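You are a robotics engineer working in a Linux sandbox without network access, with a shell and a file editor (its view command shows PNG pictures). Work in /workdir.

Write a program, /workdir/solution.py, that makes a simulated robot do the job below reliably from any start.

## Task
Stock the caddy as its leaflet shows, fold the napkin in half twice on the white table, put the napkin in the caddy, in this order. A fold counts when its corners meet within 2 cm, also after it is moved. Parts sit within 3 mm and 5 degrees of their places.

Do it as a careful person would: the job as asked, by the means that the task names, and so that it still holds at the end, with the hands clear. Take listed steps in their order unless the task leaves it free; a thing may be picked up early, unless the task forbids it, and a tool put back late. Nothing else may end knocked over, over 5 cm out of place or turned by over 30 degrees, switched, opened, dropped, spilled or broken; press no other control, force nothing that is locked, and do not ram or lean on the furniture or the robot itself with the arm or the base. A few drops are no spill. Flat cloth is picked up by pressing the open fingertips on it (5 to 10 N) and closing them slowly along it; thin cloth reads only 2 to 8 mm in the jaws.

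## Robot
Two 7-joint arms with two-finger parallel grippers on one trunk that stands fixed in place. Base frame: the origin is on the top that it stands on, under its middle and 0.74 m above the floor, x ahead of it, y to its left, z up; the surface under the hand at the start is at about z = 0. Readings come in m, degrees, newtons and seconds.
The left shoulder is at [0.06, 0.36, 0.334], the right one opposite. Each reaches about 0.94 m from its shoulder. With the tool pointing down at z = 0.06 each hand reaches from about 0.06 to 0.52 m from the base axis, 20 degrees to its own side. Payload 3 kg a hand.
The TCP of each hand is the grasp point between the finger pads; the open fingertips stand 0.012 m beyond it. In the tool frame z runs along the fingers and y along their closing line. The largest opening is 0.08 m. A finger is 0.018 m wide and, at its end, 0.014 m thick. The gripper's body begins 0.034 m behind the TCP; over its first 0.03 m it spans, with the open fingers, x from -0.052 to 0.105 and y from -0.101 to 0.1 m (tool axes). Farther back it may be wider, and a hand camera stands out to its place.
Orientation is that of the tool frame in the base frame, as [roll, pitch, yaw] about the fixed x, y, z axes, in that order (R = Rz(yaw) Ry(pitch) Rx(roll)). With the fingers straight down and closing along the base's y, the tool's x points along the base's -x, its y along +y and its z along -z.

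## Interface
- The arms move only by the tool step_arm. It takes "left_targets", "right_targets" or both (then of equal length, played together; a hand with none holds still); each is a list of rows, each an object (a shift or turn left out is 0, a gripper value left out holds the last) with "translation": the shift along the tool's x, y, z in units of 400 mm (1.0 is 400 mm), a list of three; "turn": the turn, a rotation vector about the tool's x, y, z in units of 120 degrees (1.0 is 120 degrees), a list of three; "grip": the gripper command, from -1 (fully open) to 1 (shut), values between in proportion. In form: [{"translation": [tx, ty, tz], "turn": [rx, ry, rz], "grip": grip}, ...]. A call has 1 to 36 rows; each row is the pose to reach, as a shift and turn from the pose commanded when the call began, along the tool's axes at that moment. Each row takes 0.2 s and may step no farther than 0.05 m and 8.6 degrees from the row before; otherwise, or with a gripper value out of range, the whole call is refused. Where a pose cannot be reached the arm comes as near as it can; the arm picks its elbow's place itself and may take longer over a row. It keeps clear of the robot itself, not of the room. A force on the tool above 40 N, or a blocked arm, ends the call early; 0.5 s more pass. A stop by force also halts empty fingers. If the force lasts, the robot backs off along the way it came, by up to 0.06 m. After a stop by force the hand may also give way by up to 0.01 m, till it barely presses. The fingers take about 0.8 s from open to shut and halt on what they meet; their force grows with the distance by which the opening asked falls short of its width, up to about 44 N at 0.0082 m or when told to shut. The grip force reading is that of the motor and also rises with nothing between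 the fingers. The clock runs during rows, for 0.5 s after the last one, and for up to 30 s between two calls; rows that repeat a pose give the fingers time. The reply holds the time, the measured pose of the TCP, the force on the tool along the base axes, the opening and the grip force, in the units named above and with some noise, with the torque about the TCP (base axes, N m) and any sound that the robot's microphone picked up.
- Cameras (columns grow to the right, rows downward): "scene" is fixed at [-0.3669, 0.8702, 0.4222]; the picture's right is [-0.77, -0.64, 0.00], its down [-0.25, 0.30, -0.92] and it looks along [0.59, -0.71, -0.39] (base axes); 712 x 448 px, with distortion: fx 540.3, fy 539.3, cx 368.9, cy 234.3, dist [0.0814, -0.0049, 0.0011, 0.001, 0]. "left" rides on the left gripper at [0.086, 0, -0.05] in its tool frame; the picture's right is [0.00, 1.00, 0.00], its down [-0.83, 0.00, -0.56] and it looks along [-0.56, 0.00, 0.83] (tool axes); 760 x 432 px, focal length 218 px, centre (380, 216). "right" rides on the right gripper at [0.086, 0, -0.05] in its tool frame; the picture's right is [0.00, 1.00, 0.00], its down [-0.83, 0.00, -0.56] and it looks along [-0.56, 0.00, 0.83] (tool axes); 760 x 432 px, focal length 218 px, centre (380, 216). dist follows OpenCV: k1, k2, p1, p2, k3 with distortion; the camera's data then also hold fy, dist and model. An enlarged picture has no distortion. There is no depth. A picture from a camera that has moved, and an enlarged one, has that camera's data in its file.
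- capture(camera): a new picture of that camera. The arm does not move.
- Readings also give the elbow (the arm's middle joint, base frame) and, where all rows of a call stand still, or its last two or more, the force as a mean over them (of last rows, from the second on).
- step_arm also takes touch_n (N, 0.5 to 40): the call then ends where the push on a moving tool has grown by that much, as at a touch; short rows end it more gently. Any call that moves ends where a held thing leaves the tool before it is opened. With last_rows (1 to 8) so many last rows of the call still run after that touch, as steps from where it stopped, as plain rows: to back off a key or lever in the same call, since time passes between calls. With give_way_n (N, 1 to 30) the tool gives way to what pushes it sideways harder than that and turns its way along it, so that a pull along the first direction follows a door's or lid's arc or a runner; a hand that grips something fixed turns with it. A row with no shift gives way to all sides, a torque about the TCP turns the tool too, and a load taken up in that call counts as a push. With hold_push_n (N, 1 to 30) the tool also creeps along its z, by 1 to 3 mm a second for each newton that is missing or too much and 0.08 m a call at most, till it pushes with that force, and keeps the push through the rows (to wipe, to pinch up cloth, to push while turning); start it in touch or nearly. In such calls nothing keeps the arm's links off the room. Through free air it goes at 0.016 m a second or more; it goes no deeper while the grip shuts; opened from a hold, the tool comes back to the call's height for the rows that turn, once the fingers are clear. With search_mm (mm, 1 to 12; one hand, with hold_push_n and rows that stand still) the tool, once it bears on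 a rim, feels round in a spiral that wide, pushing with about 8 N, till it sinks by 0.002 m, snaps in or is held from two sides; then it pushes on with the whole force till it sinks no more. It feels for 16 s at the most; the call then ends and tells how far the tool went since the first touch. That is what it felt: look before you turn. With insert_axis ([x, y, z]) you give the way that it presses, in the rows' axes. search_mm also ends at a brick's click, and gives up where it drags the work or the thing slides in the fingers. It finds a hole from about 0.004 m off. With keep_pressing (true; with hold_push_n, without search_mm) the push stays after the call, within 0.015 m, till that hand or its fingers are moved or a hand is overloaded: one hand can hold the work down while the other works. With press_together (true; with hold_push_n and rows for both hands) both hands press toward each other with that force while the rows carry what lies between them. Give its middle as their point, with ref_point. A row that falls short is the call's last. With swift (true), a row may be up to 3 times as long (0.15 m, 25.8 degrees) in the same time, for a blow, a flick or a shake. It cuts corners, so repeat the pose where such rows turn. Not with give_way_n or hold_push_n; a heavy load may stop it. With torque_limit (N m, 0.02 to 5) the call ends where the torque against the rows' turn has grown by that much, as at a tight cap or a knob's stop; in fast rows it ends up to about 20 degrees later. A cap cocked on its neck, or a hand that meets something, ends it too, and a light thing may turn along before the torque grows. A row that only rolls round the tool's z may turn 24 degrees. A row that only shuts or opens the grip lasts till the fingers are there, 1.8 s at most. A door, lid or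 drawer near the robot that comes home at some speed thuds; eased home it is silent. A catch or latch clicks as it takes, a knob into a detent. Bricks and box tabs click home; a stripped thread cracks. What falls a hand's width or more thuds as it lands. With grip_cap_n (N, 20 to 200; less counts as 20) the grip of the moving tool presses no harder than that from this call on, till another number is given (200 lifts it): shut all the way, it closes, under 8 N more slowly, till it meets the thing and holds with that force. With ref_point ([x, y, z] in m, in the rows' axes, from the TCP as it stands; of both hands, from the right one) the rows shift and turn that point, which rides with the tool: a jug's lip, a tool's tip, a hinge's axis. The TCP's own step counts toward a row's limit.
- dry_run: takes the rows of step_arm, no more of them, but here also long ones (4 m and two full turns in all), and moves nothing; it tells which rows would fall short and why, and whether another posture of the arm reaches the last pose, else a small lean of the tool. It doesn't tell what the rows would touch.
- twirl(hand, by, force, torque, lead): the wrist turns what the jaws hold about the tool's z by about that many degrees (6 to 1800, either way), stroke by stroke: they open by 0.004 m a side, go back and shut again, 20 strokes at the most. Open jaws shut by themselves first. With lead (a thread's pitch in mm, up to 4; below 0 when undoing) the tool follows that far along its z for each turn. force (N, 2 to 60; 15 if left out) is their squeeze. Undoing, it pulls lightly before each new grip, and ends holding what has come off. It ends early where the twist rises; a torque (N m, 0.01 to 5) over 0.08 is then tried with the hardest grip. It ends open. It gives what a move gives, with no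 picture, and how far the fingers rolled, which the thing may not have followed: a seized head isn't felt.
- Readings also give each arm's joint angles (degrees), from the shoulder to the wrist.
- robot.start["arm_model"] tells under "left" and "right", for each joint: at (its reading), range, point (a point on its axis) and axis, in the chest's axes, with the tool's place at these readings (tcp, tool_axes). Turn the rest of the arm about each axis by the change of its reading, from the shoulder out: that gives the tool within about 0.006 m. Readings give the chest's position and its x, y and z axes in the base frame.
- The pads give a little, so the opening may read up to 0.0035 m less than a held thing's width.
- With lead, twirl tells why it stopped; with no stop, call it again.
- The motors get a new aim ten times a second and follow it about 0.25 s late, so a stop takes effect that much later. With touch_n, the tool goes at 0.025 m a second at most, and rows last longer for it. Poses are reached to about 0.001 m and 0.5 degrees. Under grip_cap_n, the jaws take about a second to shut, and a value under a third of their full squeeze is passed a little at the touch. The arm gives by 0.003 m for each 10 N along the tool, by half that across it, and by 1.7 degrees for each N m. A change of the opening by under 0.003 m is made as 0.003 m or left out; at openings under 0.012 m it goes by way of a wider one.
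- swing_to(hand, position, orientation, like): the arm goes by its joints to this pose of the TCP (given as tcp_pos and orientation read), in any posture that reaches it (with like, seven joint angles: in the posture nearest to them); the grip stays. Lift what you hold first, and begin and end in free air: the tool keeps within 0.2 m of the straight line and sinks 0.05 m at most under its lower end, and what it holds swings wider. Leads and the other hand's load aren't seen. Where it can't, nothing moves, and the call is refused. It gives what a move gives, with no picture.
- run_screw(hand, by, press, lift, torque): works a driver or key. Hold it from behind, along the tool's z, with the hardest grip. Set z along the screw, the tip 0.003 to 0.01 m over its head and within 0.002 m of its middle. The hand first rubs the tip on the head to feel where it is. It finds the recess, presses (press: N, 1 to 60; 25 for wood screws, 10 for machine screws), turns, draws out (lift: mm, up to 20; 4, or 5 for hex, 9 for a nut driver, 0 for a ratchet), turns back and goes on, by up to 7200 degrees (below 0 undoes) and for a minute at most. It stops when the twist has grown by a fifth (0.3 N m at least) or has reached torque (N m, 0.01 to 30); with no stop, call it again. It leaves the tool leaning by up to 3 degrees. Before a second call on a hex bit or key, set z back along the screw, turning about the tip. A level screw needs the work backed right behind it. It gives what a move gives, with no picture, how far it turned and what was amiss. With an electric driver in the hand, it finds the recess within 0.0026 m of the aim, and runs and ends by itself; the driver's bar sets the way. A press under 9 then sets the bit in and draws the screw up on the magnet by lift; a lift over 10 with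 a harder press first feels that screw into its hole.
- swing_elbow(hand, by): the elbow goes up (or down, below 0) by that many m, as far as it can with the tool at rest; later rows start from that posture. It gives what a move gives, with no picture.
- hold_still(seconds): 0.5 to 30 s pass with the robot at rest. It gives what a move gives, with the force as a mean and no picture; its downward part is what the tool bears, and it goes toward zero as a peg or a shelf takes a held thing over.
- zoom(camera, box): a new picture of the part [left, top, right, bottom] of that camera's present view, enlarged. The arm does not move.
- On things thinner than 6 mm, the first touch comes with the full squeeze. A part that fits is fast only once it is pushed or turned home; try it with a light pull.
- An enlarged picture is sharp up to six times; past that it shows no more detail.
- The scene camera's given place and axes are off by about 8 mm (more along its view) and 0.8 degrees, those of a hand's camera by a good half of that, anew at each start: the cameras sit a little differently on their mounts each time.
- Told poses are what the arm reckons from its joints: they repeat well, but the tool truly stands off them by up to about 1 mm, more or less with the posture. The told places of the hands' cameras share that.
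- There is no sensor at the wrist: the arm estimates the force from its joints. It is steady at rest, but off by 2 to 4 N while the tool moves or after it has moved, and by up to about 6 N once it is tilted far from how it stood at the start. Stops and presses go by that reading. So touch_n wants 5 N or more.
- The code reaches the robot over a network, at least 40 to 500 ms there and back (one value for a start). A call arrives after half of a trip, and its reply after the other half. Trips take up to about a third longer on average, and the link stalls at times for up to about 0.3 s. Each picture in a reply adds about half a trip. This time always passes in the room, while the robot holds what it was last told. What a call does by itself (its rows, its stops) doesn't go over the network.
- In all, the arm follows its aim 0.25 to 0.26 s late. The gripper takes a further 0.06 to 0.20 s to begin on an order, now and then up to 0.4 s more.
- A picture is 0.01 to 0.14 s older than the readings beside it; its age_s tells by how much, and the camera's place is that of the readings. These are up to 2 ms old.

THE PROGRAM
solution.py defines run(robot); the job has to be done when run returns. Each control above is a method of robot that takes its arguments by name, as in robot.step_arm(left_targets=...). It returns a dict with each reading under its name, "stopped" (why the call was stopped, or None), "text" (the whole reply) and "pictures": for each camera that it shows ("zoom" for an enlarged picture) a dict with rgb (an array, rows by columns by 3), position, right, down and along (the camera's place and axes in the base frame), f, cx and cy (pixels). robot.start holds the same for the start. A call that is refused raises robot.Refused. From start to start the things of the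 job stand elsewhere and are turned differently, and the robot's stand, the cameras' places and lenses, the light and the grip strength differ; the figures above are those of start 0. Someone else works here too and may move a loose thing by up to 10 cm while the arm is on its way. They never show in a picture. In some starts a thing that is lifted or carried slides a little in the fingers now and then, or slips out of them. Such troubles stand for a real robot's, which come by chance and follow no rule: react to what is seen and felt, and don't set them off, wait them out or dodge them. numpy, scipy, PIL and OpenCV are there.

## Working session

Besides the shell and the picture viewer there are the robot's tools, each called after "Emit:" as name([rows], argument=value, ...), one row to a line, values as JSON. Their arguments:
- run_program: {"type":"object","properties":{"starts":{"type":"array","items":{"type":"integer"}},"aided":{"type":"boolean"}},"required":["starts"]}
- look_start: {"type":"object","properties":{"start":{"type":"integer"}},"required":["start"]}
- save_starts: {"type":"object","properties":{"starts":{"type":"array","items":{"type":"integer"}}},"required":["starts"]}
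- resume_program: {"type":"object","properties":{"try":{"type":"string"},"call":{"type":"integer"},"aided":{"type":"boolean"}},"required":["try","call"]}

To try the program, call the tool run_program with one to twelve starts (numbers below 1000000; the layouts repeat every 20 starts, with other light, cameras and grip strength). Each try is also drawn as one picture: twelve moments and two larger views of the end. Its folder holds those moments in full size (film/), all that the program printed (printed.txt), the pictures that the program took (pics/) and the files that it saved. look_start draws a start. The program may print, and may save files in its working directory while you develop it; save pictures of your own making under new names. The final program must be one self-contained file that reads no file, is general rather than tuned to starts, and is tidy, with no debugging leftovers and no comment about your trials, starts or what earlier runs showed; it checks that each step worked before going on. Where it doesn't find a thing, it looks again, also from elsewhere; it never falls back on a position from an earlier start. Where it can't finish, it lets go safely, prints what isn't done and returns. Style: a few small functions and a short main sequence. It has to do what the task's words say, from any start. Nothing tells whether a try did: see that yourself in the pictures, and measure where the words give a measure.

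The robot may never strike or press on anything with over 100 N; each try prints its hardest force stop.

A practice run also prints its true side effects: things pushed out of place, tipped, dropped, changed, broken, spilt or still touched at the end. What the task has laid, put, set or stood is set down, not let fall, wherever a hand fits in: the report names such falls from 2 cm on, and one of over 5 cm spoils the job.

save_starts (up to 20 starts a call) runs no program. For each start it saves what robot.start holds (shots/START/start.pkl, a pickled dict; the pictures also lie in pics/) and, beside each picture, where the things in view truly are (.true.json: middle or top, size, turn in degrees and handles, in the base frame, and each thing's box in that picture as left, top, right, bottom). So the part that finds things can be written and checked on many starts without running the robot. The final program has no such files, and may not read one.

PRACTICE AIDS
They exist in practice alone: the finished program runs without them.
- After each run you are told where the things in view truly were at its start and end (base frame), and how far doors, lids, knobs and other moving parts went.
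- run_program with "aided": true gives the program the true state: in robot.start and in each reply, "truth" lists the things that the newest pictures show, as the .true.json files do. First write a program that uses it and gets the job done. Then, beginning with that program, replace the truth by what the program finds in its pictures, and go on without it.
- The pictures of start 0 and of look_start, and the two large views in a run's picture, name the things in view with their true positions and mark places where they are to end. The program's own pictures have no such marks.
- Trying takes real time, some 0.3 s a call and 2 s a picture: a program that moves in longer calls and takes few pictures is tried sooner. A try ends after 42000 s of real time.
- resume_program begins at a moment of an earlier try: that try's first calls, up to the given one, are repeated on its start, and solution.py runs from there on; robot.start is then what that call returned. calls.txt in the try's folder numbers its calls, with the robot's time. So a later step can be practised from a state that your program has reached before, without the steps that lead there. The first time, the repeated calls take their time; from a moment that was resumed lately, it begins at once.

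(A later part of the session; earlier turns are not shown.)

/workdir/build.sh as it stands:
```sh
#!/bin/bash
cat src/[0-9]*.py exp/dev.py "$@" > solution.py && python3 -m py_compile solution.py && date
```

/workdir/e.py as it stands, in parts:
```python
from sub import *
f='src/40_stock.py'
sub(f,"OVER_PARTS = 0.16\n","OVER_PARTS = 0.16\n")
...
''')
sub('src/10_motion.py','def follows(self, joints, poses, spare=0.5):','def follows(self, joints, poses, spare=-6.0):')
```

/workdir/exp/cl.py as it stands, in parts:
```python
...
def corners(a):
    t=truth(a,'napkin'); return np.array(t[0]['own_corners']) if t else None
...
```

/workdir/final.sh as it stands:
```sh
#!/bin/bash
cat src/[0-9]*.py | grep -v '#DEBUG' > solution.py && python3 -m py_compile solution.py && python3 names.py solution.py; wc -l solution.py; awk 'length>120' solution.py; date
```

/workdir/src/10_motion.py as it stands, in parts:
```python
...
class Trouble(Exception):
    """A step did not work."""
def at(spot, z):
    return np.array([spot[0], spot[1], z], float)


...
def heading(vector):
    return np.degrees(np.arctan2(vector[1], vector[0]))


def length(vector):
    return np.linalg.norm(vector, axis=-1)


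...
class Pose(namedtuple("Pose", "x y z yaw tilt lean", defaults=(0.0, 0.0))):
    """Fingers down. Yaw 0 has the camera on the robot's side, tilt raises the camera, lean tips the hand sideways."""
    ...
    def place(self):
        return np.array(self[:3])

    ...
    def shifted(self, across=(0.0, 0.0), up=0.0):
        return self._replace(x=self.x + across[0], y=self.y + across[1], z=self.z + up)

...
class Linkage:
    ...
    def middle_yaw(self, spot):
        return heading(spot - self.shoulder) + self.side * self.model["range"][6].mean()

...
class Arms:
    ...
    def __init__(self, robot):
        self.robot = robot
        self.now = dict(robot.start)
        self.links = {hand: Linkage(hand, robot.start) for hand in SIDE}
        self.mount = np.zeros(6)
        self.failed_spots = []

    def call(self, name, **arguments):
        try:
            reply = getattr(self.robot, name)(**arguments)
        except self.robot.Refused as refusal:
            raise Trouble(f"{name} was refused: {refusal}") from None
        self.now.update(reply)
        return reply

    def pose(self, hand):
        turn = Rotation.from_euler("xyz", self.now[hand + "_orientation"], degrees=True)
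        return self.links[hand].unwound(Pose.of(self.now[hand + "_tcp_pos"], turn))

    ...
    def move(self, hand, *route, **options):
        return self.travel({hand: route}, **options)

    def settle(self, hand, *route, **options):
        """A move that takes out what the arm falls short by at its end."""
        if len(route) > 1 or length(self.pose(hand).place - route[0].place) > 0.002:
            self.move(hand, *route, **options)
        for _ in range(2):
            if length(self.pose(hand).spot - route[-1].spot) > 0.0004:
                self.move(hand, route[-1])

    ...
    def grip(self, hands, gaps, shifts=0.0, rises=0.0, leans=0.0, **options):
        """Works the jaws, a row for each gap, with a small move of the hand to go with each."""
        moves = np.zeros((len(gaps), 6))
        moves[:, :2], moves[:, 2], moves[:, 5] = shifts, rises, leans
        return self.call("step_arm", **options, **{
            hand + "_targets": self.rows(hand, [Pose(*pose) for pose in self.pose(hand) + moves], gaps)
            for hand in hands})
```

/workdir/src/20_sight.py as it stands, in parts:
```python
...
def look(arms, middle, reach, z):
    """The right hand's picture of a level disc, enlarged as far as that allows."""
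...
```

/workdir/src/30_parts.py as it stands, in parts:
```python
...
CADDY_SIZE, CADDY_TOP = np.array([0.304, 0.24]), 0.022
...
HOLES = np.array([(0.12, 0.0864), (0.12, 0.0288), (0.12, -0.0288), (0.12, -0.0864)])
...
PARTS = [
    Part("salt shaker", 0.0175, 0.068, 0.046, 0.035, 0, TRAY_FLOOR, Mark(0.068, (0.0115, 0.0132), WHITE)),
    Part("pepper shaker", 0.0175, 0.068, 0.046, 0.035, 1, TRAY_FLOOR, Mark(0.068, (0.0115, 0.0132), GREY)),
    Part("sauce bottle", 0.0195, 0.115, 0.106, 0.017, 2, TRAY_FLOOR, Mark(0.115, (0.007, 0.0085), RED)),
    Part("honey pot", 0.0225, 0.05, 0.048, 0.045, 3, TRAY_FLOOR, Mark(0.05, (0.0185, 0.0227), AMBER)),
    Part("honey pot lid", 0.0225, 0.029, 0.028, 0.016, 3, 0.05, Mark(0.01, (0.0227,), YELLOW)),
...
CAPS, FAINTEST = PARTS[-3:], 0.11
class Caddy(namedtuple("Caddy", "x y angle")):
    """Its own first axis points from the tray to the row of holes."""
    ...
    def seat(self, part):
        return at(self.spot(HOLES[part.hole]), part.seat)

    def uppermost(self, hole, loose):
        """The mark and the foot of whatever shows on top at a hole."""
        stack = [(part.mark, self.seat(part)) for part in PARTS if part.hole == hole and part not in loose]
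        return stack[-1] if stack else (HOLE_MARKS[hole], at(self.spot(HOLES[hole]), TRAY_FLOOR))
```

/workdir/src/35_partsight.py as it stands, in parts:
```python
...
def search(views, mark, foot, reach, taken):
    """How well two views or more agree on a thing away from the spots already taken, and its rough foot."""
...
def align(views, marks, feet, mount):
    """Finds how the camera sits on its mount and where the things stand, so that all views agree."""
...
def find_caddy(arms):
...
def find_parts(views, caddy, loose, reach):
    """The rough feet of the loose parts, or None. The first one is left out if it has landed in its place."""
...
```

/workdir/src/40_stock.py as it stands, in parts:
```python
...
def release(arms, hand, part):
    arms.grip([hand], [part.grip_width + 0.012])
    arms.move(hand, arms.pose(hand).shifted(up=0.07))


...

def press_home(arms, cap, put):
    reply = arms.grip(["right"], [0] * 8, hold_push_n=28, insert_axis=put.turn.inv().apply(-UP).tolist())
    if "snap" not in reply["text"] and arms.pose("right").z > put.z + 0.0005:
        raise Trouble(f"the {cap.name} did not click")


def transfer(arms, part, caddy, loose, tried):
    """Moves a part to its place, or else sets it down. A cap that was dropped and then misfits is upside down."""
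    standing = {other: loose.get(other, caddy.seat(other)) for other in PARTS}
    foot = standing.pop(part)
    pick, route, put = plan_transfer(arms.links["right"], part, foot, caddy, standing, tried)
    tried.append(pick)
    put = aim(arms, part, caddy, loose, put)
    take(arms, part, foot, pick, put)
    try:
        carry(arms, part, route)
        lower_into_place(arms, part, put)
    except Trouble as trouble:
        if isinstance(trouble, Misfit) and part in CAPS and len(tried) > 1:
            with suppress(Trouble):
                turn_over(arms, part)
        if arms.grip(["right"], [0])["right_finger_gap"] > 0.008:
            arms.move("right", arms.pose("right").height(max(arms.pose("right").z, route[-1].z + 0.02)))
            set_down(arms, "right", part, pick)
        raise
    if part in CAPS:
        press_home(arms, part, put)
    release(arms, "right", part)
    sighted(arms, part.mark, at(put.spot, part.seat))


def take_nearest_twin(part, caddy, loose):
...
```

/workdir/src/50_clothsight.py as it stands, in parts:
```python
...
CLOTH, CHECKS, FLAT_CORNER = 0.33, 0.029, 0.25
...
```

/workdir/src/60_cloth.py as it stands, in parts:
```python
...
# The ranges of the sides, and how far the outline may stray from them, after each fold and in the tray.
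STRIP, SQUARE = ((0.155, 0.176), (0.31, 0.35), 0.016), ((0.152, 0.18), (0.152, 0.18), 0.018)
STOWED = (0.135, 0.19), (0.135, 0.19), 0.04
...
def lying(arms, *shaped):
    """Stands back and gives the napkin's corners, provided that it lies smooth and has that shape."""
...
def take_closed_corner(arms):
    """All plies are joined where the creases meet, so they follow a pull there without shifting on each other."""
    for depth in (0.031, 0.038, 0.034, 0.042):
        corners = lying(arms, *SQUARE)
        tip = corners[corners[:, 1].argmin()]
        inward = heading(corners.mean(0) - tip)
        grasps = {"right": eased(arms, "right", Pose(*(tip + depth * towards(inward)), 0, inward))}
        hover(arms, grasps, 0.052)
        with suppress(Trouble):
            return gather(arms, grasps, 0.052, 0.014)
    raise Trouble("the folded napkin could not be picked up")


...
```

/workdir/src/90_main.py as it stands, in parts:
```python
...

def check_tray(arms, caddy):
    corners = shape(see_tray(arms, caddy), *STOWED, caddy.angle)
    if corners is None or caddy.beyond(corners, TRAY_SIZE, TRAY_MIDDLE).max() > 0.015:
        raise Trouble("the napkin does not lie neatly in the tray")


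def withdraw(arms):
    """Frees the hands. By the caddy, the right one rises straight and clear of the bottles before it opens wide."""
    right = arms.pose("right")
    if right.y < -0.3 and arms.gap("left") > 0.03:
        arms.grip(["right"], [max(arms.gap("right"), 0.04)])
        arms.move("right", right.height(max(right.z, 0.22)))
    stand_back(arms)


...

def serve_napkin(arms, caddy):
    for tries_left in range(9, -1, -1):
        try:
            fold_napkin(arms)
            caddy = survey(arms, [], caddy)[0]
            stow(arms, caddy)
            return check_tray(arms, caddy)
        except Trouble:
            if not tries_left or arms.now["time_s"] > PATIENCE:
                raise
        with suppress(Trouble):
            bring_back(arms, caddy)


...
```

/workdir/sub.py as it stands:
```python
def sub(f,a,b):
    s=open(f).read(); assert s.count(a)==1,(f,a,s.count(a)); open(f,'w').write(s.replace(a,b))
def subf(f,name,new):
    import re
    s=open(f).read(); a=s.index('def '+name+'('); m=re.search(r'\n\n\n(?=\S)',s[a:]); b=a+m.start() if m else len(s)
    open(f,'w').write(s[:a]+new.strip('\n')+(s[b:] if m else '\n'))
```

```bash
cd /workdir && python3 - <<'E'
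from sub import *
f='src/40_stock.py'
subf(f,'press_home','''def press_home(arms, cap, put):
    """A grip would slide down the cap, so the lowest edge of the shut fingertips presses on its top till it clicks."""
    edge = put.turn.apply((-0.006 * np.sign(put.tilt), 0, 0.012))
    touch = Pose(*(at(put.spot, cap.seat + cap.height) - edge), *put[3:])
    arms.grip(["right"], [0])
    arms.settle("right", touch.shifted(up=0.006))
    arms.move("right", touch.shifted(up=-0.016), speed=0.005, touch_n=27)
    print('     pressed',np.round(1000*(arms.pose('right').place-touch.place),1),arms.now['right_ft_force'],arms.clicks) #DEBUG
    arms.move("right", touch.shifted(up=0.02))
    arms.move("right", put.shifted(up=0.07), gap=cap.grip_width + 0.012)
    if arms.clicks <= CAPS.index(cap):
        raise Trouble(f"the {cap.name} did not click")
''')
sub(f,'''    if part in CAPS:
        press_home(arms, part, put)
    release(arms, "right", part)
''','''    release(arms, "right", part)
    if part in CAPS:
        press_home(arms, part, put)
''')
f='src/10_motion.py'
sub(f,'''        self.failed_spots = []
''','''        self.failed_spots = []
        self.clicks = 0
''')
sub(f,'''        self.now.update(reply)
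''','''        self.now.update(reply)
        self.clicks += "snap" in reply["text"]
''')
f='src/35_partsight.py'
subf(f,'survey','''def look_round(arms, caddy, height=0.21, reach=0.19, turns=(120, 30, -60, -150)):
    """Views of the caddy from all sides, for which the wrist turns above it."""
    spot, views = caddy.spot((0.015, 0)), []
    for turn in turns:
        arms.move("right", Pose(*spot, height, arms.links["right"].middle_yaw(spot) + turn))
        views.append(look(arms, caddy.spot(), reach, CADDY_TOP))
    return views


def survey(arms, loose, known=None, wide=False):
    """The caddy's pose and the feet of the parts not yet in place. If one is missing, it looks from higher up."""
    caddy = find_caddy(arms)
    if known and length(caddy.corners - known.corners).max() < 0.03:
        caddy = known
    views = look_round(arms, caddy)
    found = None if wide else find_parts(views, caddy, loose, 0.19)
    if found is None:
        views += look_round(arms, caddy, 0.26, 0.3, (-110, -20, 70, 150))
        found = find_parts(views, caddy, loose, 0.3)
    if found is None:
        raise Trouble("a part is nowhere to be seen standing")
    sights = [caddy.uppermost(hole, found) for hole in range(4)] + [(part.mark, found[part]) for part in found]
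    arms.mount, feet = align(views, *zip(*sights), arms.mount)
    caddy = Caddy(*feet[:4, :2].mean(0), heading(feet[0] - feet[3]) - 90)
    return Caddy(*caddy.spot(-HOLES.mean(0)), caddy.angle), dict(zip(found, feet[4:]))
''')
f='src/90_main.py'
sub(f,'''def withdraw(arms):''','''def check_stock(arms, caddy):
    views = look_round(arms, caddy)
    for part in PARTS[4:]:
        if search(views, part.mark, caddy.seat(part), 0.012, [])[0] < FAINTEST:
            raise Trouble(f"the {part.name} is no longer in its place")


def withdraw(arms):''')
sub(f,'''        serve_napkin(arms, caddy)
''','''        caddy = serve_napkin(arms, caddy)
        undone = "the caddy is not fully stocked"
        check_stock(arms, caddy)
''')
sub(f,'''            return check_tray(arms, caddy)
''','''            check_tray(arms, caddy)
            return caddy
''')
f='src/60_cloth.py'
sub(f,'((0.152, 0.18), (0.152, 0.18), 0.018)','((0.152, 0.178), (0.152, 0.174), 0.018)')
E
grep -h -A1 "GAPS fold[23]" runs/112_start*/printed.txt runs/109_start*/printed.txt | grep -v '^--' | paste - - | sed 's/GAPS//; s/shape//' | cut -c1-170; cat exp/s1.py; cat src/20_sight.py | sed -n 55,80p
```

```text
    fold2 {'01': 20, '02': 16, '03': 17, '12': 7, '13': 12, '23': 5}	    [167, 168, 176, 172] [2, 2, 0, 9] 10 dg 8
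    fold3 {'01': 20, '02': 16, '03': 17, '12': 7, '13': 12, '23': 5}	    [167, 168, 176, 172] [2, 2, 0, 10] 11 dg 7
    fold2 {'02': 8, '03': 4, '23': 8}	    [164, 165, 164, 169] [3, 1, 0, 3] 5 dg 10
    fold3 {'02': 7, '03': 4, '23': 7}	    [164, 166, 165, 166] [3, 3, 1, 2] 4 dg 9
    fold3 {'02': 7, '03': 4, '23': 7}	    [159, 166, 167, 158] [1, 1, 3, 1] 5 dg 7
    fold3 {'02': 7, '03': 4, '23': 7}	    [159, 165, 167, 160] [1, 1, 2, 1] 5 dg 6
    fold2 {'01': 11, '02': 11, '03': 10, '12': 5, '13': 7, '23': 5}	    [163, 168, 167, 172] [7, 5, 1, 8] 7 dg 14
    fold3 {'01': 11, '02': 11, '03': 10, '12': 6, '13': 8, '23': 6}	    [163, 170, 169, 174] [8, 4, 0, 9] 7 dg 16
    fold2 {'01': 12, '02': 13, '03': 11, '12': 2, '13': 9, '23': 10}	    [163, 169, 171, 169] [8, 4, 4, 7] 7 dg 7
    fold3 {'01': 12, '02': 13, '03': 11, '12': 2, '13': 9, '23': 10}	    [162, 169, 171, 171] [8, 4, 3, 8] 8 dg 10
    fold2 {'01': 4, '02': 17, '03': 8, '12': 15, '13': 12, '23': 19}	    [169, 167, 167, 160] [2, 2, 3, 4] 4 dg 6
    fold3 {'01': 3, '02': 17, '03': 9, '12': 15, '13': 12, '23': 19}	    [168, 165, 170, 163] [1, 1, 1, 6] 5 dg 8
    fold2 {'01': 12, '02': 11, '03': 3, '12': 6, '13': 11, '23': 12}	    [168, 168, 167, 167] [1, 6, 2, 1] 4 dg 4
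    fold3 {'01': 12, '02': 10, '03': 3, '12': 7, '13': 11, '23': 11}	    [168, 171, 168, 168] [2, 6, 0, 2] 4 dg 5
    fold2 {'01': 10, '02': 15, '03': 5, '12': 6, '13': 12, '23': 14}	    [168, 172, 168, 167] [1, 4, 1, 1] 4 dg 2
    fold3 {'01': 10, '02': 15, '03': 6, '12': 6, '13': 12, '23': 14}	    [167, 174, 169, 168] [2, 3, 2, 1] 5 dg 2
    fold2 {'01': 93, '02': 20, '03': 20, '12': 79, '13': 79, '23': 3}	    [169, 202, 169, 153] [3, 13, 15, 15] 15 dg 7
    fold2 {'01': 8, '02': 16, '03': 24, '12': 12, '13': 24, '23': 24}	    [165, 166, 170, 169] [3, 4, 0, 4] 5 dg 10
    fold3 {'01': 9, '02': 15, '03': 24, '12': 11, '13': 25, '23': 24}	    [166, 167, 169, 169] [4, 5, 2, 5] 7 dg 11
    fold2 {'01': 5, '02': 13, '03': 5, '12': 7, '13': 5, '23': 12}	    [165, 165, 165, 166] [1, 1, 2, 2] 6 dg 8
    fold3 {'01': 6, '02': 13, '03': 6, '12': 7, '13': 6, '23': 12}	    [167, 169, 166, 163] [1, 2, 3, 1] 4 dg 5
    fold2 {'01': 15, '02': 9, '03': 5, '12': 9, '13': 14, '23': 10}	    [172, 169, 165, 163] [1, 3, 4, 3] 4 dg 2
    fold3 {'01': 15, '02': 9, '03': 5, '12': 8, '13': 14, '23': 10}	    [170, 169, 167, 165] [1, 3, 3, 4] 5 dg 5
    fold2 {'01': 5, '02': 10, '03': 3, '12': 9, '13': 6, '23': 12}	    [161, 163, 167, 170] [7, 3, 4, 6] 6 dg 6
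    fold3 {'01': 5, '02': 11, '03': 2, '12': 10, '13': 5, '23': 12}	    [162, 164, 168, 171] [6, 4, 4, 7] 6 dg 9
    fold2 {'01': 5, '02': 13, '03': 14, '12': 13, '13': 14, '23': 2}	    [172, 167, 166, 167] [3, 4, 3, 1] 4 dg 2
    fold3 {'01': 5, '02': 13, '03': 14, '12': 13, '13': 14, '23': 1}	    [171, 169, 167, 168] [3, 4, 3, 2] 5 dg 3
    fold2 {'01': 3, '02': 16, '03': 14, '12': 14, '13': 13, '23': 7}	    [165, 168, 172, 168] [10, 2, 2, 7] 8 dg 6
    fold3 {'01': 4, '02': 16, '03': 14, '12': 14, '13': 13, '23': 6}	    [165, 170, 174, 170] [11, 3, 0, 9] 10 dg 7
    fold2 {'01': 11, '02': 21, '03': 18, '12': 10, '13': 10, '23': 7}	    [163, 169, 169, 170] [9, 2, 3, 4] 7 dg 3
    fold3 {'01': 10, '02': 20, '03': 18, '12': 10, '13': 11, '23': 7}	    [163, 171, 169, 170] [9, 3, 3, 4] 8 dg 3
    fold2 {'01': 15, '02': 18, '03': 16, '12': 6, '13': 3, '23': 7}	    [164, 168, 169, 173] [9, 3, 5, 6] 8 dg 6
    fold3 {'01': 15, '02': 18, '03': 16, '12': 6, '13': 4, '23': 7}	    [163, 169, 168, 175] [8, 4, 2, 7] 7 dg 10
def main(a):
    global CAP
    CAP=700
    a.swing('left',ASIDE['left'])
    caddy=stock_caddy(a); a.move('right',a.pose('right').height(0.22),gap=WIDEST); print('MOUNT',a.mount.round(5).tolist(),caddy,a.now['time_s'])
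    def read(self, layer, spots):
        cells = np.clip(np.round((spots - self.origin) / self.step).astype(int), 0, len(layer) - 1)
        return layer[cells[..., 0], cells[..., 1]]


def disc(radius):
    return cv2.getStructuringElement(cv2.MORPH_ELLIPSE, (2 * radius + 1,) * 2)


def opened(mask, radius):
    return cv2.morphologyEx(mask.astype(np.uint8), cv2.MORPH_OPEN, disc(radius))


def closed(mask, radius):
    return cv2.morphologyEx(mask.astype(np.uint8), cv2.MORPH_CLOSE, disc(radius))


def look(arms, middle, reach, z):
    """The right hand's picture of a level disc, enlarged as far as that allows."""
    pose = arms.pose("right")
    rim = np.array([at(middle + reach * way, z) for way in towards(np.arange(0, 360, 15))])
    seen = (pose.turn.inv().apply(rim - pose.place) - EYE) @ EYE_AXES.T
    pixels = np.clip(seen[:, :2] / np.maximum(seen[:, 2:], 0.01) * FOCAL + FRAME / 2, 0, FRAME).round()
    reply = arms.call("zoom", camera="right", box=[int(edge) for edge in (*pixels.min(0), *pixels.max(0))])
    return View(reply["pictures"]["zoom"], arms.mount)
```

```bash
cd /workdir && python3 - <<'E'
from sub import *
f='src/60_cloth.py'
sub(f,'((0.152, 0.178), (0.152, 0.174), 0.018)','((0.152, 0.18), (0.152, 0.18), 0.018)')
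f='src/90_main.py'
sub(f,'''    corners = lying(arms, *SQUARE)
''','''    corners = lying(arms, *SQUARE)
    if length(corners[2:].mean(0) - corners[:2].mean(0)) > CLOTH / 2 + 0.009:
        raise Trouble("the halves of the second fold are unequal")
''')
E
echo "    check_stock(a,caddy)" >> exp/s1.py
./final.sh && ./build.sh exp/mounts.py exp/cl.py exp/s1.py
```

```text
1414 solution.py
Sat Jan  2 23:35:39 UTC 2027
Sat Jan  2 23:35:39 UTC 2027
```

Emit:
run_program(starts=[106,95,100,70,99,94], aided=true)

```text
start 106: the program ran to its end; ended at 364 s after 215 calls; force stops 0; side effects: none; picture: runs/117_start106/film.png
truly, at the start (base frame, m): white salt shaker middle [0.402, -0.447, 0.04], turned 90.0 degrees; black pepper shaker middle [0.402, -0.52, 0.04], turned 90.0 degrees; hot sauce bottle middle [0.402, -0.593, 0.064], turned -90.0 degrees; honey pot middle [0.328, -0.56, 0.031], turned 90.0 degrees; honey pot lid middle [0.328, -0.48, 0.021], turned 90.0 degrees; steel shaker cap middle [0.254, -0.447, 0.014], turned 90.0 degrees; steel shaker cap middle [0.254, -0.52, 0.014], turned 90.0 degrees; black sauce cap middle [0.254, -0.593, 0.015], turned 90.0 degrees; napkin middle [0.411, -0.239, 0.024], its own corners [[0.364, -0.354, 0.004], [0.411, -0.261, 0.001], [0.502, -0.132, 0.001], [0.342, -0.228, 0.006]], 22% lying open; white table top [0.365, -0.085, 0.0], turned -90.0 degrees; caddy top [0.328, -0.52, 0.006], turned -90.0 degrees; wooden table caddy middle [0.357, -0.52, 0.011], turned -90.0 degrees; leaflet middle [0.67, 0.295, 0.133], turned -87.0 degrees
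truly, at the end (base frame, m): white salt shaker middle [0.477, -0.432, 0.04], turned 90.0 degrees; black pepper shaker middle [0.477, -0.491, 0.04], turned 93.0 degrees; hot sauce bottle middle [0.478, -0.549, 0.064], turned -90.0 degrees; honey pot middle [0.477, -0.606, 0.031], turned 90.0 degrees; honey pot lid middle [0.477, -0.606, 0.065], turned 90.0 degrees; steel shaker cap middle [0.477, -0.432, 0.072], turned 90.0 degrees; steel shaker cap middle [0.477, -0.491, 0.072], turned 90.0 degrees; black sauce cap middle [0.478, -0.549, 0.115], turned 89.0 degrees; napkin middle [0.411, -0.239, 0.024], its own corners [[0.364, -0.354, 0.004], [0.411, -0.261, 0.001], [0.502, -0.132, 0.001], [0.342, -0.228, 0.006]], 22% lying open; caddy top [0.328, -0.52, 0.006], turned -90.0 degrees; wooden table caddy middle [0.357, -0.52, 0.011], turned -90.0 degrees; blue shorts middle [0.334, 0.352, 0.04], its own corners (two of the hem, then the upper outer ends) [[0.391, 0.168, 0.034], [0.407, 0.186, 0.042], [0.487, 0.3, 0.033], [0.487, 0.289, 0.042]], the middle of its top edge [0.495, 0.48, 0.048], 33% lying open; folded beige shorts middle [0.346, 0.325, 0.024], turned -89.0 degrees; folded grey shorts middle [0.338, 0.322, 0.008], turned -91.0 degrees; leaflet middle [0.67, 0.295, 0.133], turned -87.0 degrees

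start 95: the program ran to its end; ended at 267 s after 179 calls; force stops 0; side effects: none; picture: runs/117_start95/film.png
truly, at the start (base frame, m): white salt shaker middle [0.402, -0.447, 0.04], turned 90.0 degrees; black pepper shaker middle [0.402, -0.52, 0.04], turned 90.0 degrees; hot sauce bottle middle [0.402, -0.593, 0.064], turned -90.0 degrees; honey pot middle [0.328, -0.56, 0.031], turned 90.0 degrees; honey pot lid middle [0.328, -0.48, 0.021], turned 90.0 degrees; steel shaker cap middle [0.254, -0.447, 0.014], turned 90.0 degrees; steel shaker cap middle [0.254, -0.52, 0.014], turned 90.0 degrees; black sauce cap middle [0.254, -0.593, 0.015], turned 90.0 degrees; napkin middle [0.411, -0.239, 0.024], its own corners [[0.364, -0.354, 0.004], [0.411, -0.261, 0.001], [0.502, -0.132, 0.001], [0.342, -0.228, 0.006]], 22% lying open; white table top [0.365, -0.085, 0.0], turned -90.0 degrees; caddy top [0.328, -0.52, 0.006], turned -90.0 degrees; wooden table caddy middle [0.357, -0.52, 0.011], turned -90.0 degrees; leaflet middle [0.673, 0.241, 0.133], turned -88.0 degrees
truly, at the end (base frame, m): white salt shaker middle [0.477, -0.432, 0.04], turned 90.0 degrees; black pepper shaker middle [0.478, -0.492, 0.04], turned 90.0 degrees; hot sauce bottle middle [0.478, -0.549, 0.064], turned -90.0 degrees; honey pot middle [0.478, -0.606, 0.031], turned 90.0 degrees; honey pot lid middle [0.479, -0.606, 0.065], turned 90.0 degrees; steel shaker cap middle [0.477, -0.432, 0.072], turned 90.0 degrees; steel shaker cap middle [0.478, -0.492, 0.072], turned 88.0 degrees; black sauce cap middle [0.478, -0.549, 0.115], turned 90.0 degrees; napkin middle [0.411, -0.239, 0.024], its own corners [[0.364, -0.354, 0.004], [0.411, -0.261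, 0.001], [0.502, -0.132, 0.001], [0.342, -0.228, 0.006]], 22% lying open; caddy top [0.328, -0.52, 0.006], turned -90.0 degrees; wooden table caddy middle [0.357, -0.52, 0.011], turned -90.0 degrees; blue shorts middle [0.334, 0.352, 0.04], its own corners (two of the hem, then the upper outer ends) [[0.391, 0.168, 0.034], [0.407, 0.186, 0.042], [0.487, 0.3, 0.033], [0.487, 0.289, 0.042]], the middle of its top edge [0.495, 0.48, 0.048], 33% lying open; folded beige shorts middle [0.346, 0.325, 0.024], turned -89.0 degrees; folded grey shorts middle [0.338, 0.322, 0.008], turned -91.0 degrees; leaflet middle [0.673, 0.241, 0.133], turned -88.0 degrees

start 100: the program ran to its end; ended at 283 s after 186 calls; force stops 0; side effects: none; picture: runs/117_start100/film.png
truly, at the start (base frame, m): white salt shaker middle [0.402, -0.447, 0.04], turned 90.0 degrees; black pepper shaker middle [0.402, -0.52, 0.04], turned 90.0 degrees; hot sauce bottle middle [0.402, -0.593, 0.064], turned -90.0 degrees; honey pot middle [0.328, -0.56, 0.031], turned 90.0 degrees; honey pot lid middle [0.328, -0.48, 0.021], turned 90.0 degrees; napkin middle [0.411, -0.239, 0.024], its own corners [[0.364, -0.354, 0.004], [0.411, -0.261, 0.001], [0.502, -0.132, 0.001], [0.342, -0.228, 0.006]], 22% lying open; white table top [0.365, -0.085, 0.0], turned -90.0 degrees; caddy top [0.328, -0.52, 0.006], turned -90.0 degrees; wooden table caddy middle [0.357, -0.52, 0.011], turned -90.0 degrees; leaflet middle [0.659, 0.196, 0.133], turned -97.0 degrees
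truly, at the end (base frame, m): white salt shaker middle [0.477, -0.432, 0.04], turned 90.0 degrees; black pepper shaker middle [0.478, -0.491, 0.04], turned 91.0 degrees; hot sauce bottle middle [0.478, -0.55, 0.064], turned -90.0 degrees; honey pot middle [0.478, -0.608, 0.031], turned 90.0 degrees; honey pot lid middle [0.478, -0.607, 0.065], turned 90.0 degrees; steel shaker cap middle [0.477, -0.432, 0.072], turned 90.0 degrees; steel shaker cap middle [0.478, -0.491, 0.072], turned 89.0 degrees; black sauce cap middle [0.478, -0.55, 0.115], turned 90.0 degrees; napkin middle [0.411, -0.239, 0.024], its own corners [[0.364, -0.354, 0.004], [0.411, -0.261, 0.001], [0.502, -0.132, 0.001], [0.342, -0.228, 0.006]], 22% lying open; white table top [0.365, -0.085, 0.0], turned -90.0 degrees; caddy top [0.328, -0.52, 0.006], turned -90.0 degrees; wooden table caddy middle [0.357, -0.52, 0.011], turned -90.0 degrees; blue shorts middle [0.334, 0.352, 0.04], its own corners (two of the hem, then the upper outer ends) [[0.391, 0.168, 0.034], [0.407, 0.186, 0.042], [0.487, 0.3, 0.033], [0.487, 0.289, 0.042]], the middle of its top edge [0.495, 0.48, 0.048], 33% lying open; folded beige shorts middle [0.346, 0.325, 0.024], turned -89.0 degrees; folded grey shorts middle [0.338, 0.322, 0.008], turned -91.0 degrees; leaflet middle [0.659, 0.196, 0.133], turned -97.0 degrees

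start 70: the program ran to its end; ended at 295 s after 183 calls; force stops 0; side effects: none; picture: runs/117_start70/film.png
truly, at the start (base frame, m): white salt shaker middle [0.402, -0.447, 0.04], turned 90.0 degrees; black pepper shaker middle [0.402, -0.52, 0.04], turned 90.0 degrees; hot sauce bottle middle [0.402, -0.593, 0.064], turned -90.0 degrees; honey pot middle [0.328, -0.56, 0.031], turned 90.0 degrees; honey pot lid middle [0.328, -0.48, 0.021], turned 90.0 degrees; steel shaker cap middle [0.254, -0.447, 0.014], turned 90.0 degrees; steel shaker cap middle [0.254, -0.52, 0.014], turned 90.0 degrees; black sauce cap middle [0.254, -0.593, 0.015], turned 90.0 degrees; napkin middle [0.411, -0.239, 0.024], its own corners [[0.364, -0.354, 0.004], [0.411, -0.261, 0.001], [0.502, -0.132, 0.001], [0.342, -0.228, 0.006]], 22% lying open; white table top [0.365, -0.085, 0.0], turned -90.0 degrees; caddy top [0.328, -0.52, 0.006], turned -90.0 degrees; wooden table caddy middle [0.357, -0.52, 0.011], turned -90.0 degrees; leaflet middle [0.64, 0.301, 0.133], turned -91.0 degrees
truly, at the end (base frame, m): white salt shaker middle [0.477, -0.432, 0.04], turned 90.0 degrees; black pepper shaker middle [0.478, -0.49, 0.04], turned 90.0 degrees; hot sauce bottle middle [0.478, -0.549, 0.064], turned -90.0 degrees; honey pot middle [0.478, -0.607, 0.031], turned 90.0 degrees; honey pot lid middle [0.478, -0.606, 0.065], turned 91.0 degrees; steel shaker cap middle [0.478, -0.49, 0.072], turned 89.0 degrees; black sauce cap middle [0.478, -0.549, 0.115], turned 90.0 degrees; napkin middle [0.411, -0.239, 0.024], its own corners [[0.364, -0.354, 0.004], [0.411, -0.261, 0.001], [0.502, -0.132, 0.001], [0.342, -0.228, 0.006]], 22% lying open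; white table top [0.365, -0.085, 0.0], turned -90.0 degrees; caddy top [0.328, -0.52, 0.006], turned -90.0 degrees; wooden table caddy middle [0.357, -0.52, 0.011], turned -90.0 degrees; blue shorts middle [0.334, 0.352, 0.04], its own corners (two of the hem, then the upper outer ends) [[0.391, 0.168, 0.034], [0.407, 0.186, 0.042], [0.487, 0.3, 0.033], [0.487, 0.289, 0.042]], the middle of its top edge [0.495, 0.48, 0.048], 33% lying open; folded beige shorts middle [0.346, 0.325, 0.024], turned -89.0 degrees; folded grey shorts middle [0.338, 0.322, 0.008], turned -91.0 degrees; leaflet middle [0.64, 0.301, 0.133], turned -91.0 degrees

start 99: the program ran to its end; ended at 332 s after 193 calls; force stops 0; side effects: none; picture: runs/117_start99/film.png
truly, at the start (base frame, m): white salt shaker middle [0.402, -0.447, 0.04], turned 90.0 degrees; black pepper shaker middle [0.402, -0.52, 0.04], turned 90.0 degrees; hot sauce bottle middle [0.402, -0.593, 0.064], turned -90.0 degrees; honey pot middle [0.328, -0.56, 0.031], turned 90.0 degrees; honey pot lid middle [0.328, -0.48, 0.021], turned 90.0 degrees; steel shaker cap middle [0.254, -0.447, 0.014], turned 90.0 degrees; steel shaker cap middle [0.254, -0.52, 0.014], turned 90.0 degrees; black sauce cap middle [0.254, -0.593, 0.015], turned 90.0 degrees; napkin middle [0.411, -0.239, 0.024], its own corners [[0.364, -0.354, 0.004], [0.411, -0.261, 0.001], [0.502, -0.132, 0.001], [0.342, -0.228, 0.006]], 22% lying open; white table top [0.365, -0.085, 0.0], turned -90.0 degrees; caddy top [0.328, -0.52, 0.006], turned -90.0 degrees; wooden table caddy middle [0.357, -0.52, 0.011], turned -90.0 degrees; leaflet middle [0.654, 0.254, 0.133], turned -98.0 degrees
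truly, at the end (base frame, m): white salt shaker middle [0.477, -0.432, 0.04], turned 90.0 degrees; black pepper shaker middle [0.477, -0.491, 0.04], turned 90.0 degrees; hot sauce bottle middle [0.478, -0.549, 0.064], turned -89.0 degrees; honey pot middle [0.478, -0.606, 0.031], turned 90.0 degrees; honey pot lid middle [0.479, -0.607, 0.065], turned 90.0 degrees; steel shaker cap middle [0.477, -0.432, 0.072], turned 90.0 degrees; steel shaker cap middle [0.477, -0.491, 0.072], turned 90.0 degrees; black sauce cap middle [0.478, -0.549, 0.115], turned 95.0 degrees; napkin middle [0.411, -0.239, 0.024], its own corners [[0.364, -0.354, 0.004], [0.411, -0.261, 0.001], [0.502, -0.132, 0.001], [0.342, -0.228, 0.006]], 22% lying open; caddy top [0.328, -0.52, 0.006], turned -90.0 degrees; wooden table caddy middle [0.357, -0.52, 0.011], turned -90.0 degrees; blue shorts middle [0.334, 0.352, 0.04], its own corners (two of the hem, then the upper outer ends) [[0.391, 0.168, 0.034], [0.407, 0.186, 0.042], [0.487, 0.3, 0.033], [0.487, 0.289, 0.042]], the middle of its top edge [0.495, 0.48, 0.048], 33% lying open; folded beige shorts middle [0.346, 0.325, 0.024], turned -89.0 degrees; folded grey shorts middle [0.338, 0.322, 0.008], turned -91.0 degrees; leaflet middle [0.654, 0.254, 0.133], turned -98.0 degrees

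start 94: the program ran to its end; ended at 263 s after 180 calls; force stops 0; side effects: none; picture: runs/117_start94/film.png
truly, at the start (base frame, m): white salt shaker middle [0.402, -0.447, 0.04], turned 90.0 degrees; black pepper shaker middle [0.402, -0.52, 0.04], turned 90.0 degrees; hot sauce bottle middle [0.402, -0.593, 0.064], turned -90.0 degrees; honey pot middle [0.328, -0.56, 0.031], turned 90.0 degrees; honey pot lid middle [0.328, -0.48, 0.021], turned 90.0 degrees; steel shaker cap middle [0.254, -0.447, 0.014], turned 90.0 degrees; steel shaker cap middle [0.254, -0.52, 0.014], turned 90.0 degrees; black sauce cap middle [0.254, -0.593, 0.015], turned 90.0 degrees; napkin middle [0.411, -0.239, 0.024], its own corners [[0.364, -0.354, 0.004], [0.411, -0.261, 0.001], [0.502, -0.132, 0.001], [0.342, -0.228, 0.006]], 22% lying open; white table top [0.365, -0.085, 0.0], turned -90.0 degrees; caddy top [0.328, -0.52, 0.006], turned -90.0 degrees; wooden table caddy middle [0.357, -0.52, 0.011], turned -90.0 degrees; leaflet middle [0.643, 0.239, 0.133], turned -94.0 degrees
truly, at the end (base frame, m): white salt shaker middle [0.477, -0.431, 0.04], turned 90.0 degrees; black pepper shaker middle [0.478, -0.489, 0.04], turned 89.0 degrees; hot sauce bottle middle [0.478, -0.549, 0.064], turned -90.0 degrees; honey pot middle [0.477, -0.605, 0.031], turned 90.0 degrees; honey pot lid middle [0.477, -0.606, 0.065], turned 90.0 degrees; steel shaker cap middle [0.477, -0.431, 0.072], turned 91.0 degrees; steel shaker cap middle [0.478, -0.489, 0.072], turned 90.0 degrees; black sauce cap middle [0.478, -0.549, 0.115], turned 91.0 degrees; napkin middle [0.411, -0.239, 0.024], its own corners [[0.364, -0.354, 0.004], [0.411, -0.261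, 0.001], [0.502, -0.132, 0.001], [0.342, -0.228, 0.006]], 22% lying open; white table top [0.365, -0.085, 0.0], turned -90.0 degrees; caddy top [0.328, -0.519, 0.006], turned -90.0 degrees; wooden table caddy middle [0.357, -0.519, 0.011], turned -90.0 degrees; blue shorts middle [0.334, 0.352, 0.04], its own corners (two of the hem, then the upper outer ends) [[0.391, 0.168, 0.034], [0.407, 0.186, 0.042], [0.487, 0.3, 0.033], [0.487, 0.289, 0.042]], the middle of its top edge [0.495, 0.48, 0.048], 33% lying open; folded beige shorts middle [0.346, 0.325, 0.024], turned -89.0 degrees; folded grey shorts middle [0.338, 0.322, 0.008], turned -91.0 degrees; leaflet middle [0.643, 0.239, 0.133], turned -94.0 degrees
```

```bash
cd /workdir; for s in 106 95 100 70 99 94; do echo "== $s"; grep -E "pressed|TROUBLE|MOUNT|EXC" runs/117_start$s/printed.txt | cut -c1-150;  grep -A1 pressed runs/117_start$s/printed.txt | grep sighted | tr '\n' ' '; grep -A1 MOUNT runs/117_start$s/printed.txt | tail -1 | cut -c1-120; done; python3 - <<'E'
from an import *
for s in (106,95,100,70,99,94):
    L=pickle.load(open(f'runs/117_start{s}/log.pkl','rb'))
    print(s,[(max(t['tilt'] for t in now['truth'] if 'tilt' in t and any(k in t['name'] for k in('shaker','sauce'))), 'snap' in now['text']) for n,kw,now in L if kw.get('touch_n')==27])
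E
```

```text
== 106
TROUBLE a move ended early: stopped in row 5 (right hand): the held thing left the tool; the commanded pose is now the measured one
     pressed [ 0.9 -0.7  1.7] [-0.8, 0.1, 3.0] 1
     pressed [0.8 0.2 1.6] [0.7, -0.6, 3.2] 2
     pressed [ 2.7 -1.4  0.4] [-0.7, 0.6, 1.7] 3
MOUNT [0.00225, -0.00419, -0.00375, -0.00212, 0.0033, 0.00208] Caddy(x=np.float64(0.35557417214177256), y=np.float64(-0.5188336848091966), angle=np.fl
     sighted [ 0.2 -0.4] 0.47/0.47      sighted [ 0.1 -0.2] 0.66/0.66      sighted [-0.1  0.3] 0.62/0.62      search 0.12     search 0.32     search 0.54     search 0.47real 426.96275997161865 23:43:17
== 95
     pressed [1.1 0.  2.1] [1.7, 1.5, 2.3] 1
     pressed [ 1.5 -0.2  2.3] [-0.3, 0.0, 4.4] 2
     pressed [ 1.9 -1.7  1.2] [0.8, 1.3, 7.5] 3
MOUNT [0.0008, -0.00195, -0.00534, 0.00228, -0.00667, -0.00279] Caddy(x=np.float64(0.35723745049419253), y=np.float64(-0.5197692125853544), angle=np.f
     sighted [-0.2  0.2] 0.51/0.51      sighted [-1.1 -0. ] 0.54/0.54      sighted [ 0.4 -0.4] 0.65/0.65      search 0.13     search 0.32     search 0.58     search 0.52real 351.29267501831055 23:42:01
== 100
     pressed [ 0.6 -1.5  2. ] [0.2, -2.7, 1.0] 1
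     pressed [0.6 0.3 2.1] [1.3, 0.8, 0.6] 2
     pressed [ 3.2 -1.8  0.8] [-0.4, -0.5, 1.5] 3
MOUNT [0.00042, -0.00213, -0.00072, 0.00109, -0.00016, -7e-05] Caddy(x=np.float64(0.3565275728778905), y=np.float64(-0.5212636264626473), angle=np.flo
     search 0.10TROUBLE the honey pot lid is no longer in its place
EXC Trouble('the honey pot lid is no longer in its place') [('run', 1464), ('main', 1531), ('check_stock', 1385)]
     sighted [-0.1 -0.5] 0.53/0.53      sighted [-0.2  0. ] 0.52/0.52      sighted [0.5 0.5] 0.62/0.62      search 0.10TROUBLE the honey pot lid is no longer in its place
== 70
     pressed [ 2.6 -1.1  1.3] [-0.4, -1.4, 1.8] 1
     pressed [ 1.  -0.8  1.2] [0.5, -3.4, 0.6] 2
     pressed [ 1.6 -0.9  0. ] [0.2, 0.3, 4.4] 3
MOUNT [-0.00084, -0.00324, 0.012, -0.00103, -0.00744, -0.00379] Caddy(x=np.float64(0.35523452936603855), y=np.float64(-0.5188782624124668), angle=np.f
     search 0.10TROUBLE the honey pot lid is no longer in its place
EXC Trouble('the honey pot lid is no longer in its place') [('run', 1464), ('main', 1531), ('check_stock', 1385)]
     sighted [ 0.3 -0.1] 0.48/0.48      sighted [0.1 0.3] 0.56/0.56      sighted [0.2 0.3] 0.58/0.58      search 0.10TROUBLE the honey pot lid is no longer in its place
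== 99
     pressed [-0.1 -0.2  2.4] [2.7, 1.0, 0.3] 1
     pressed [1.4 0.  2.4] [2.7, 1.2, 2.7] 2
     pressed [ 0.9 -0.4  1.2] [3.2, 4.1, 3.7] 3
MOUNT [-0.00822, -0.00064, 0.00405, -0.00347, 0.0014, 0.00057] Caddy(x=np.float64(0.35751272506840875), y=np.float64(-0.519733965492553), angle=np.flo
     search 0.10TROUBLE the honey pot lid is no longer in its place
EXC Trouble('the honey pot lid is no longer in its place') [('run', 1464), ('main', 1531), ('check_stock', 1385)]
     sighted [ 0.2 -0.5] 0.54/0.54      sighted [-0.8 -0.6] 0.53/0.53      sighted [-0.1 -0.5] 0.58/0.58      search 0.10TROUBLE the honey pot lid is no longer in its place
== 94
     pressed [ 1.8 -0.2  1.6] [2.4, 0.7, 4.4] 1
     pressed [ 1.7 -0.5  1.7] [1.5, 1.8, 0.8] 2
     pressed [ 1.3 -0.9  0.7] [2.8, 1.4, 3.5] 3
MOUNT [0.00336, -0.00109, 0.00087, -0.00266, -5e-05, 0.00016] Caddy(x=np.float64(0.3562770433975948), y=np.float64(-0.5194027218868308), angle=np.floa
     search 0.10TROUBLE the honey pot lid is no longer in its place
EXC Trouble('the honey pot lid is no longer in its place') [('run', 1464), ('main', 1531), ('check_stock', 1385)]
     sighted [-0.7 -0.3] 0.53/0.53      sighted [-0.2  0.2] 0.53/0.53      sighted [ 0.2 -0.4] 0.63/0.63      search 0.10TROUBLE the honey pot lid is no longer in its place
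106 [(0, True), (0, True), (0, True)]
95 [(0, True), (0, True), (0, True)]
100 [(0, True), (0, True), (0, True)]
70 [(0, True), (0, False), (0, True)]
99 [(0, True), (0, False), (0, True)]
94 [(0, True), (0, True), (0, True)]
```

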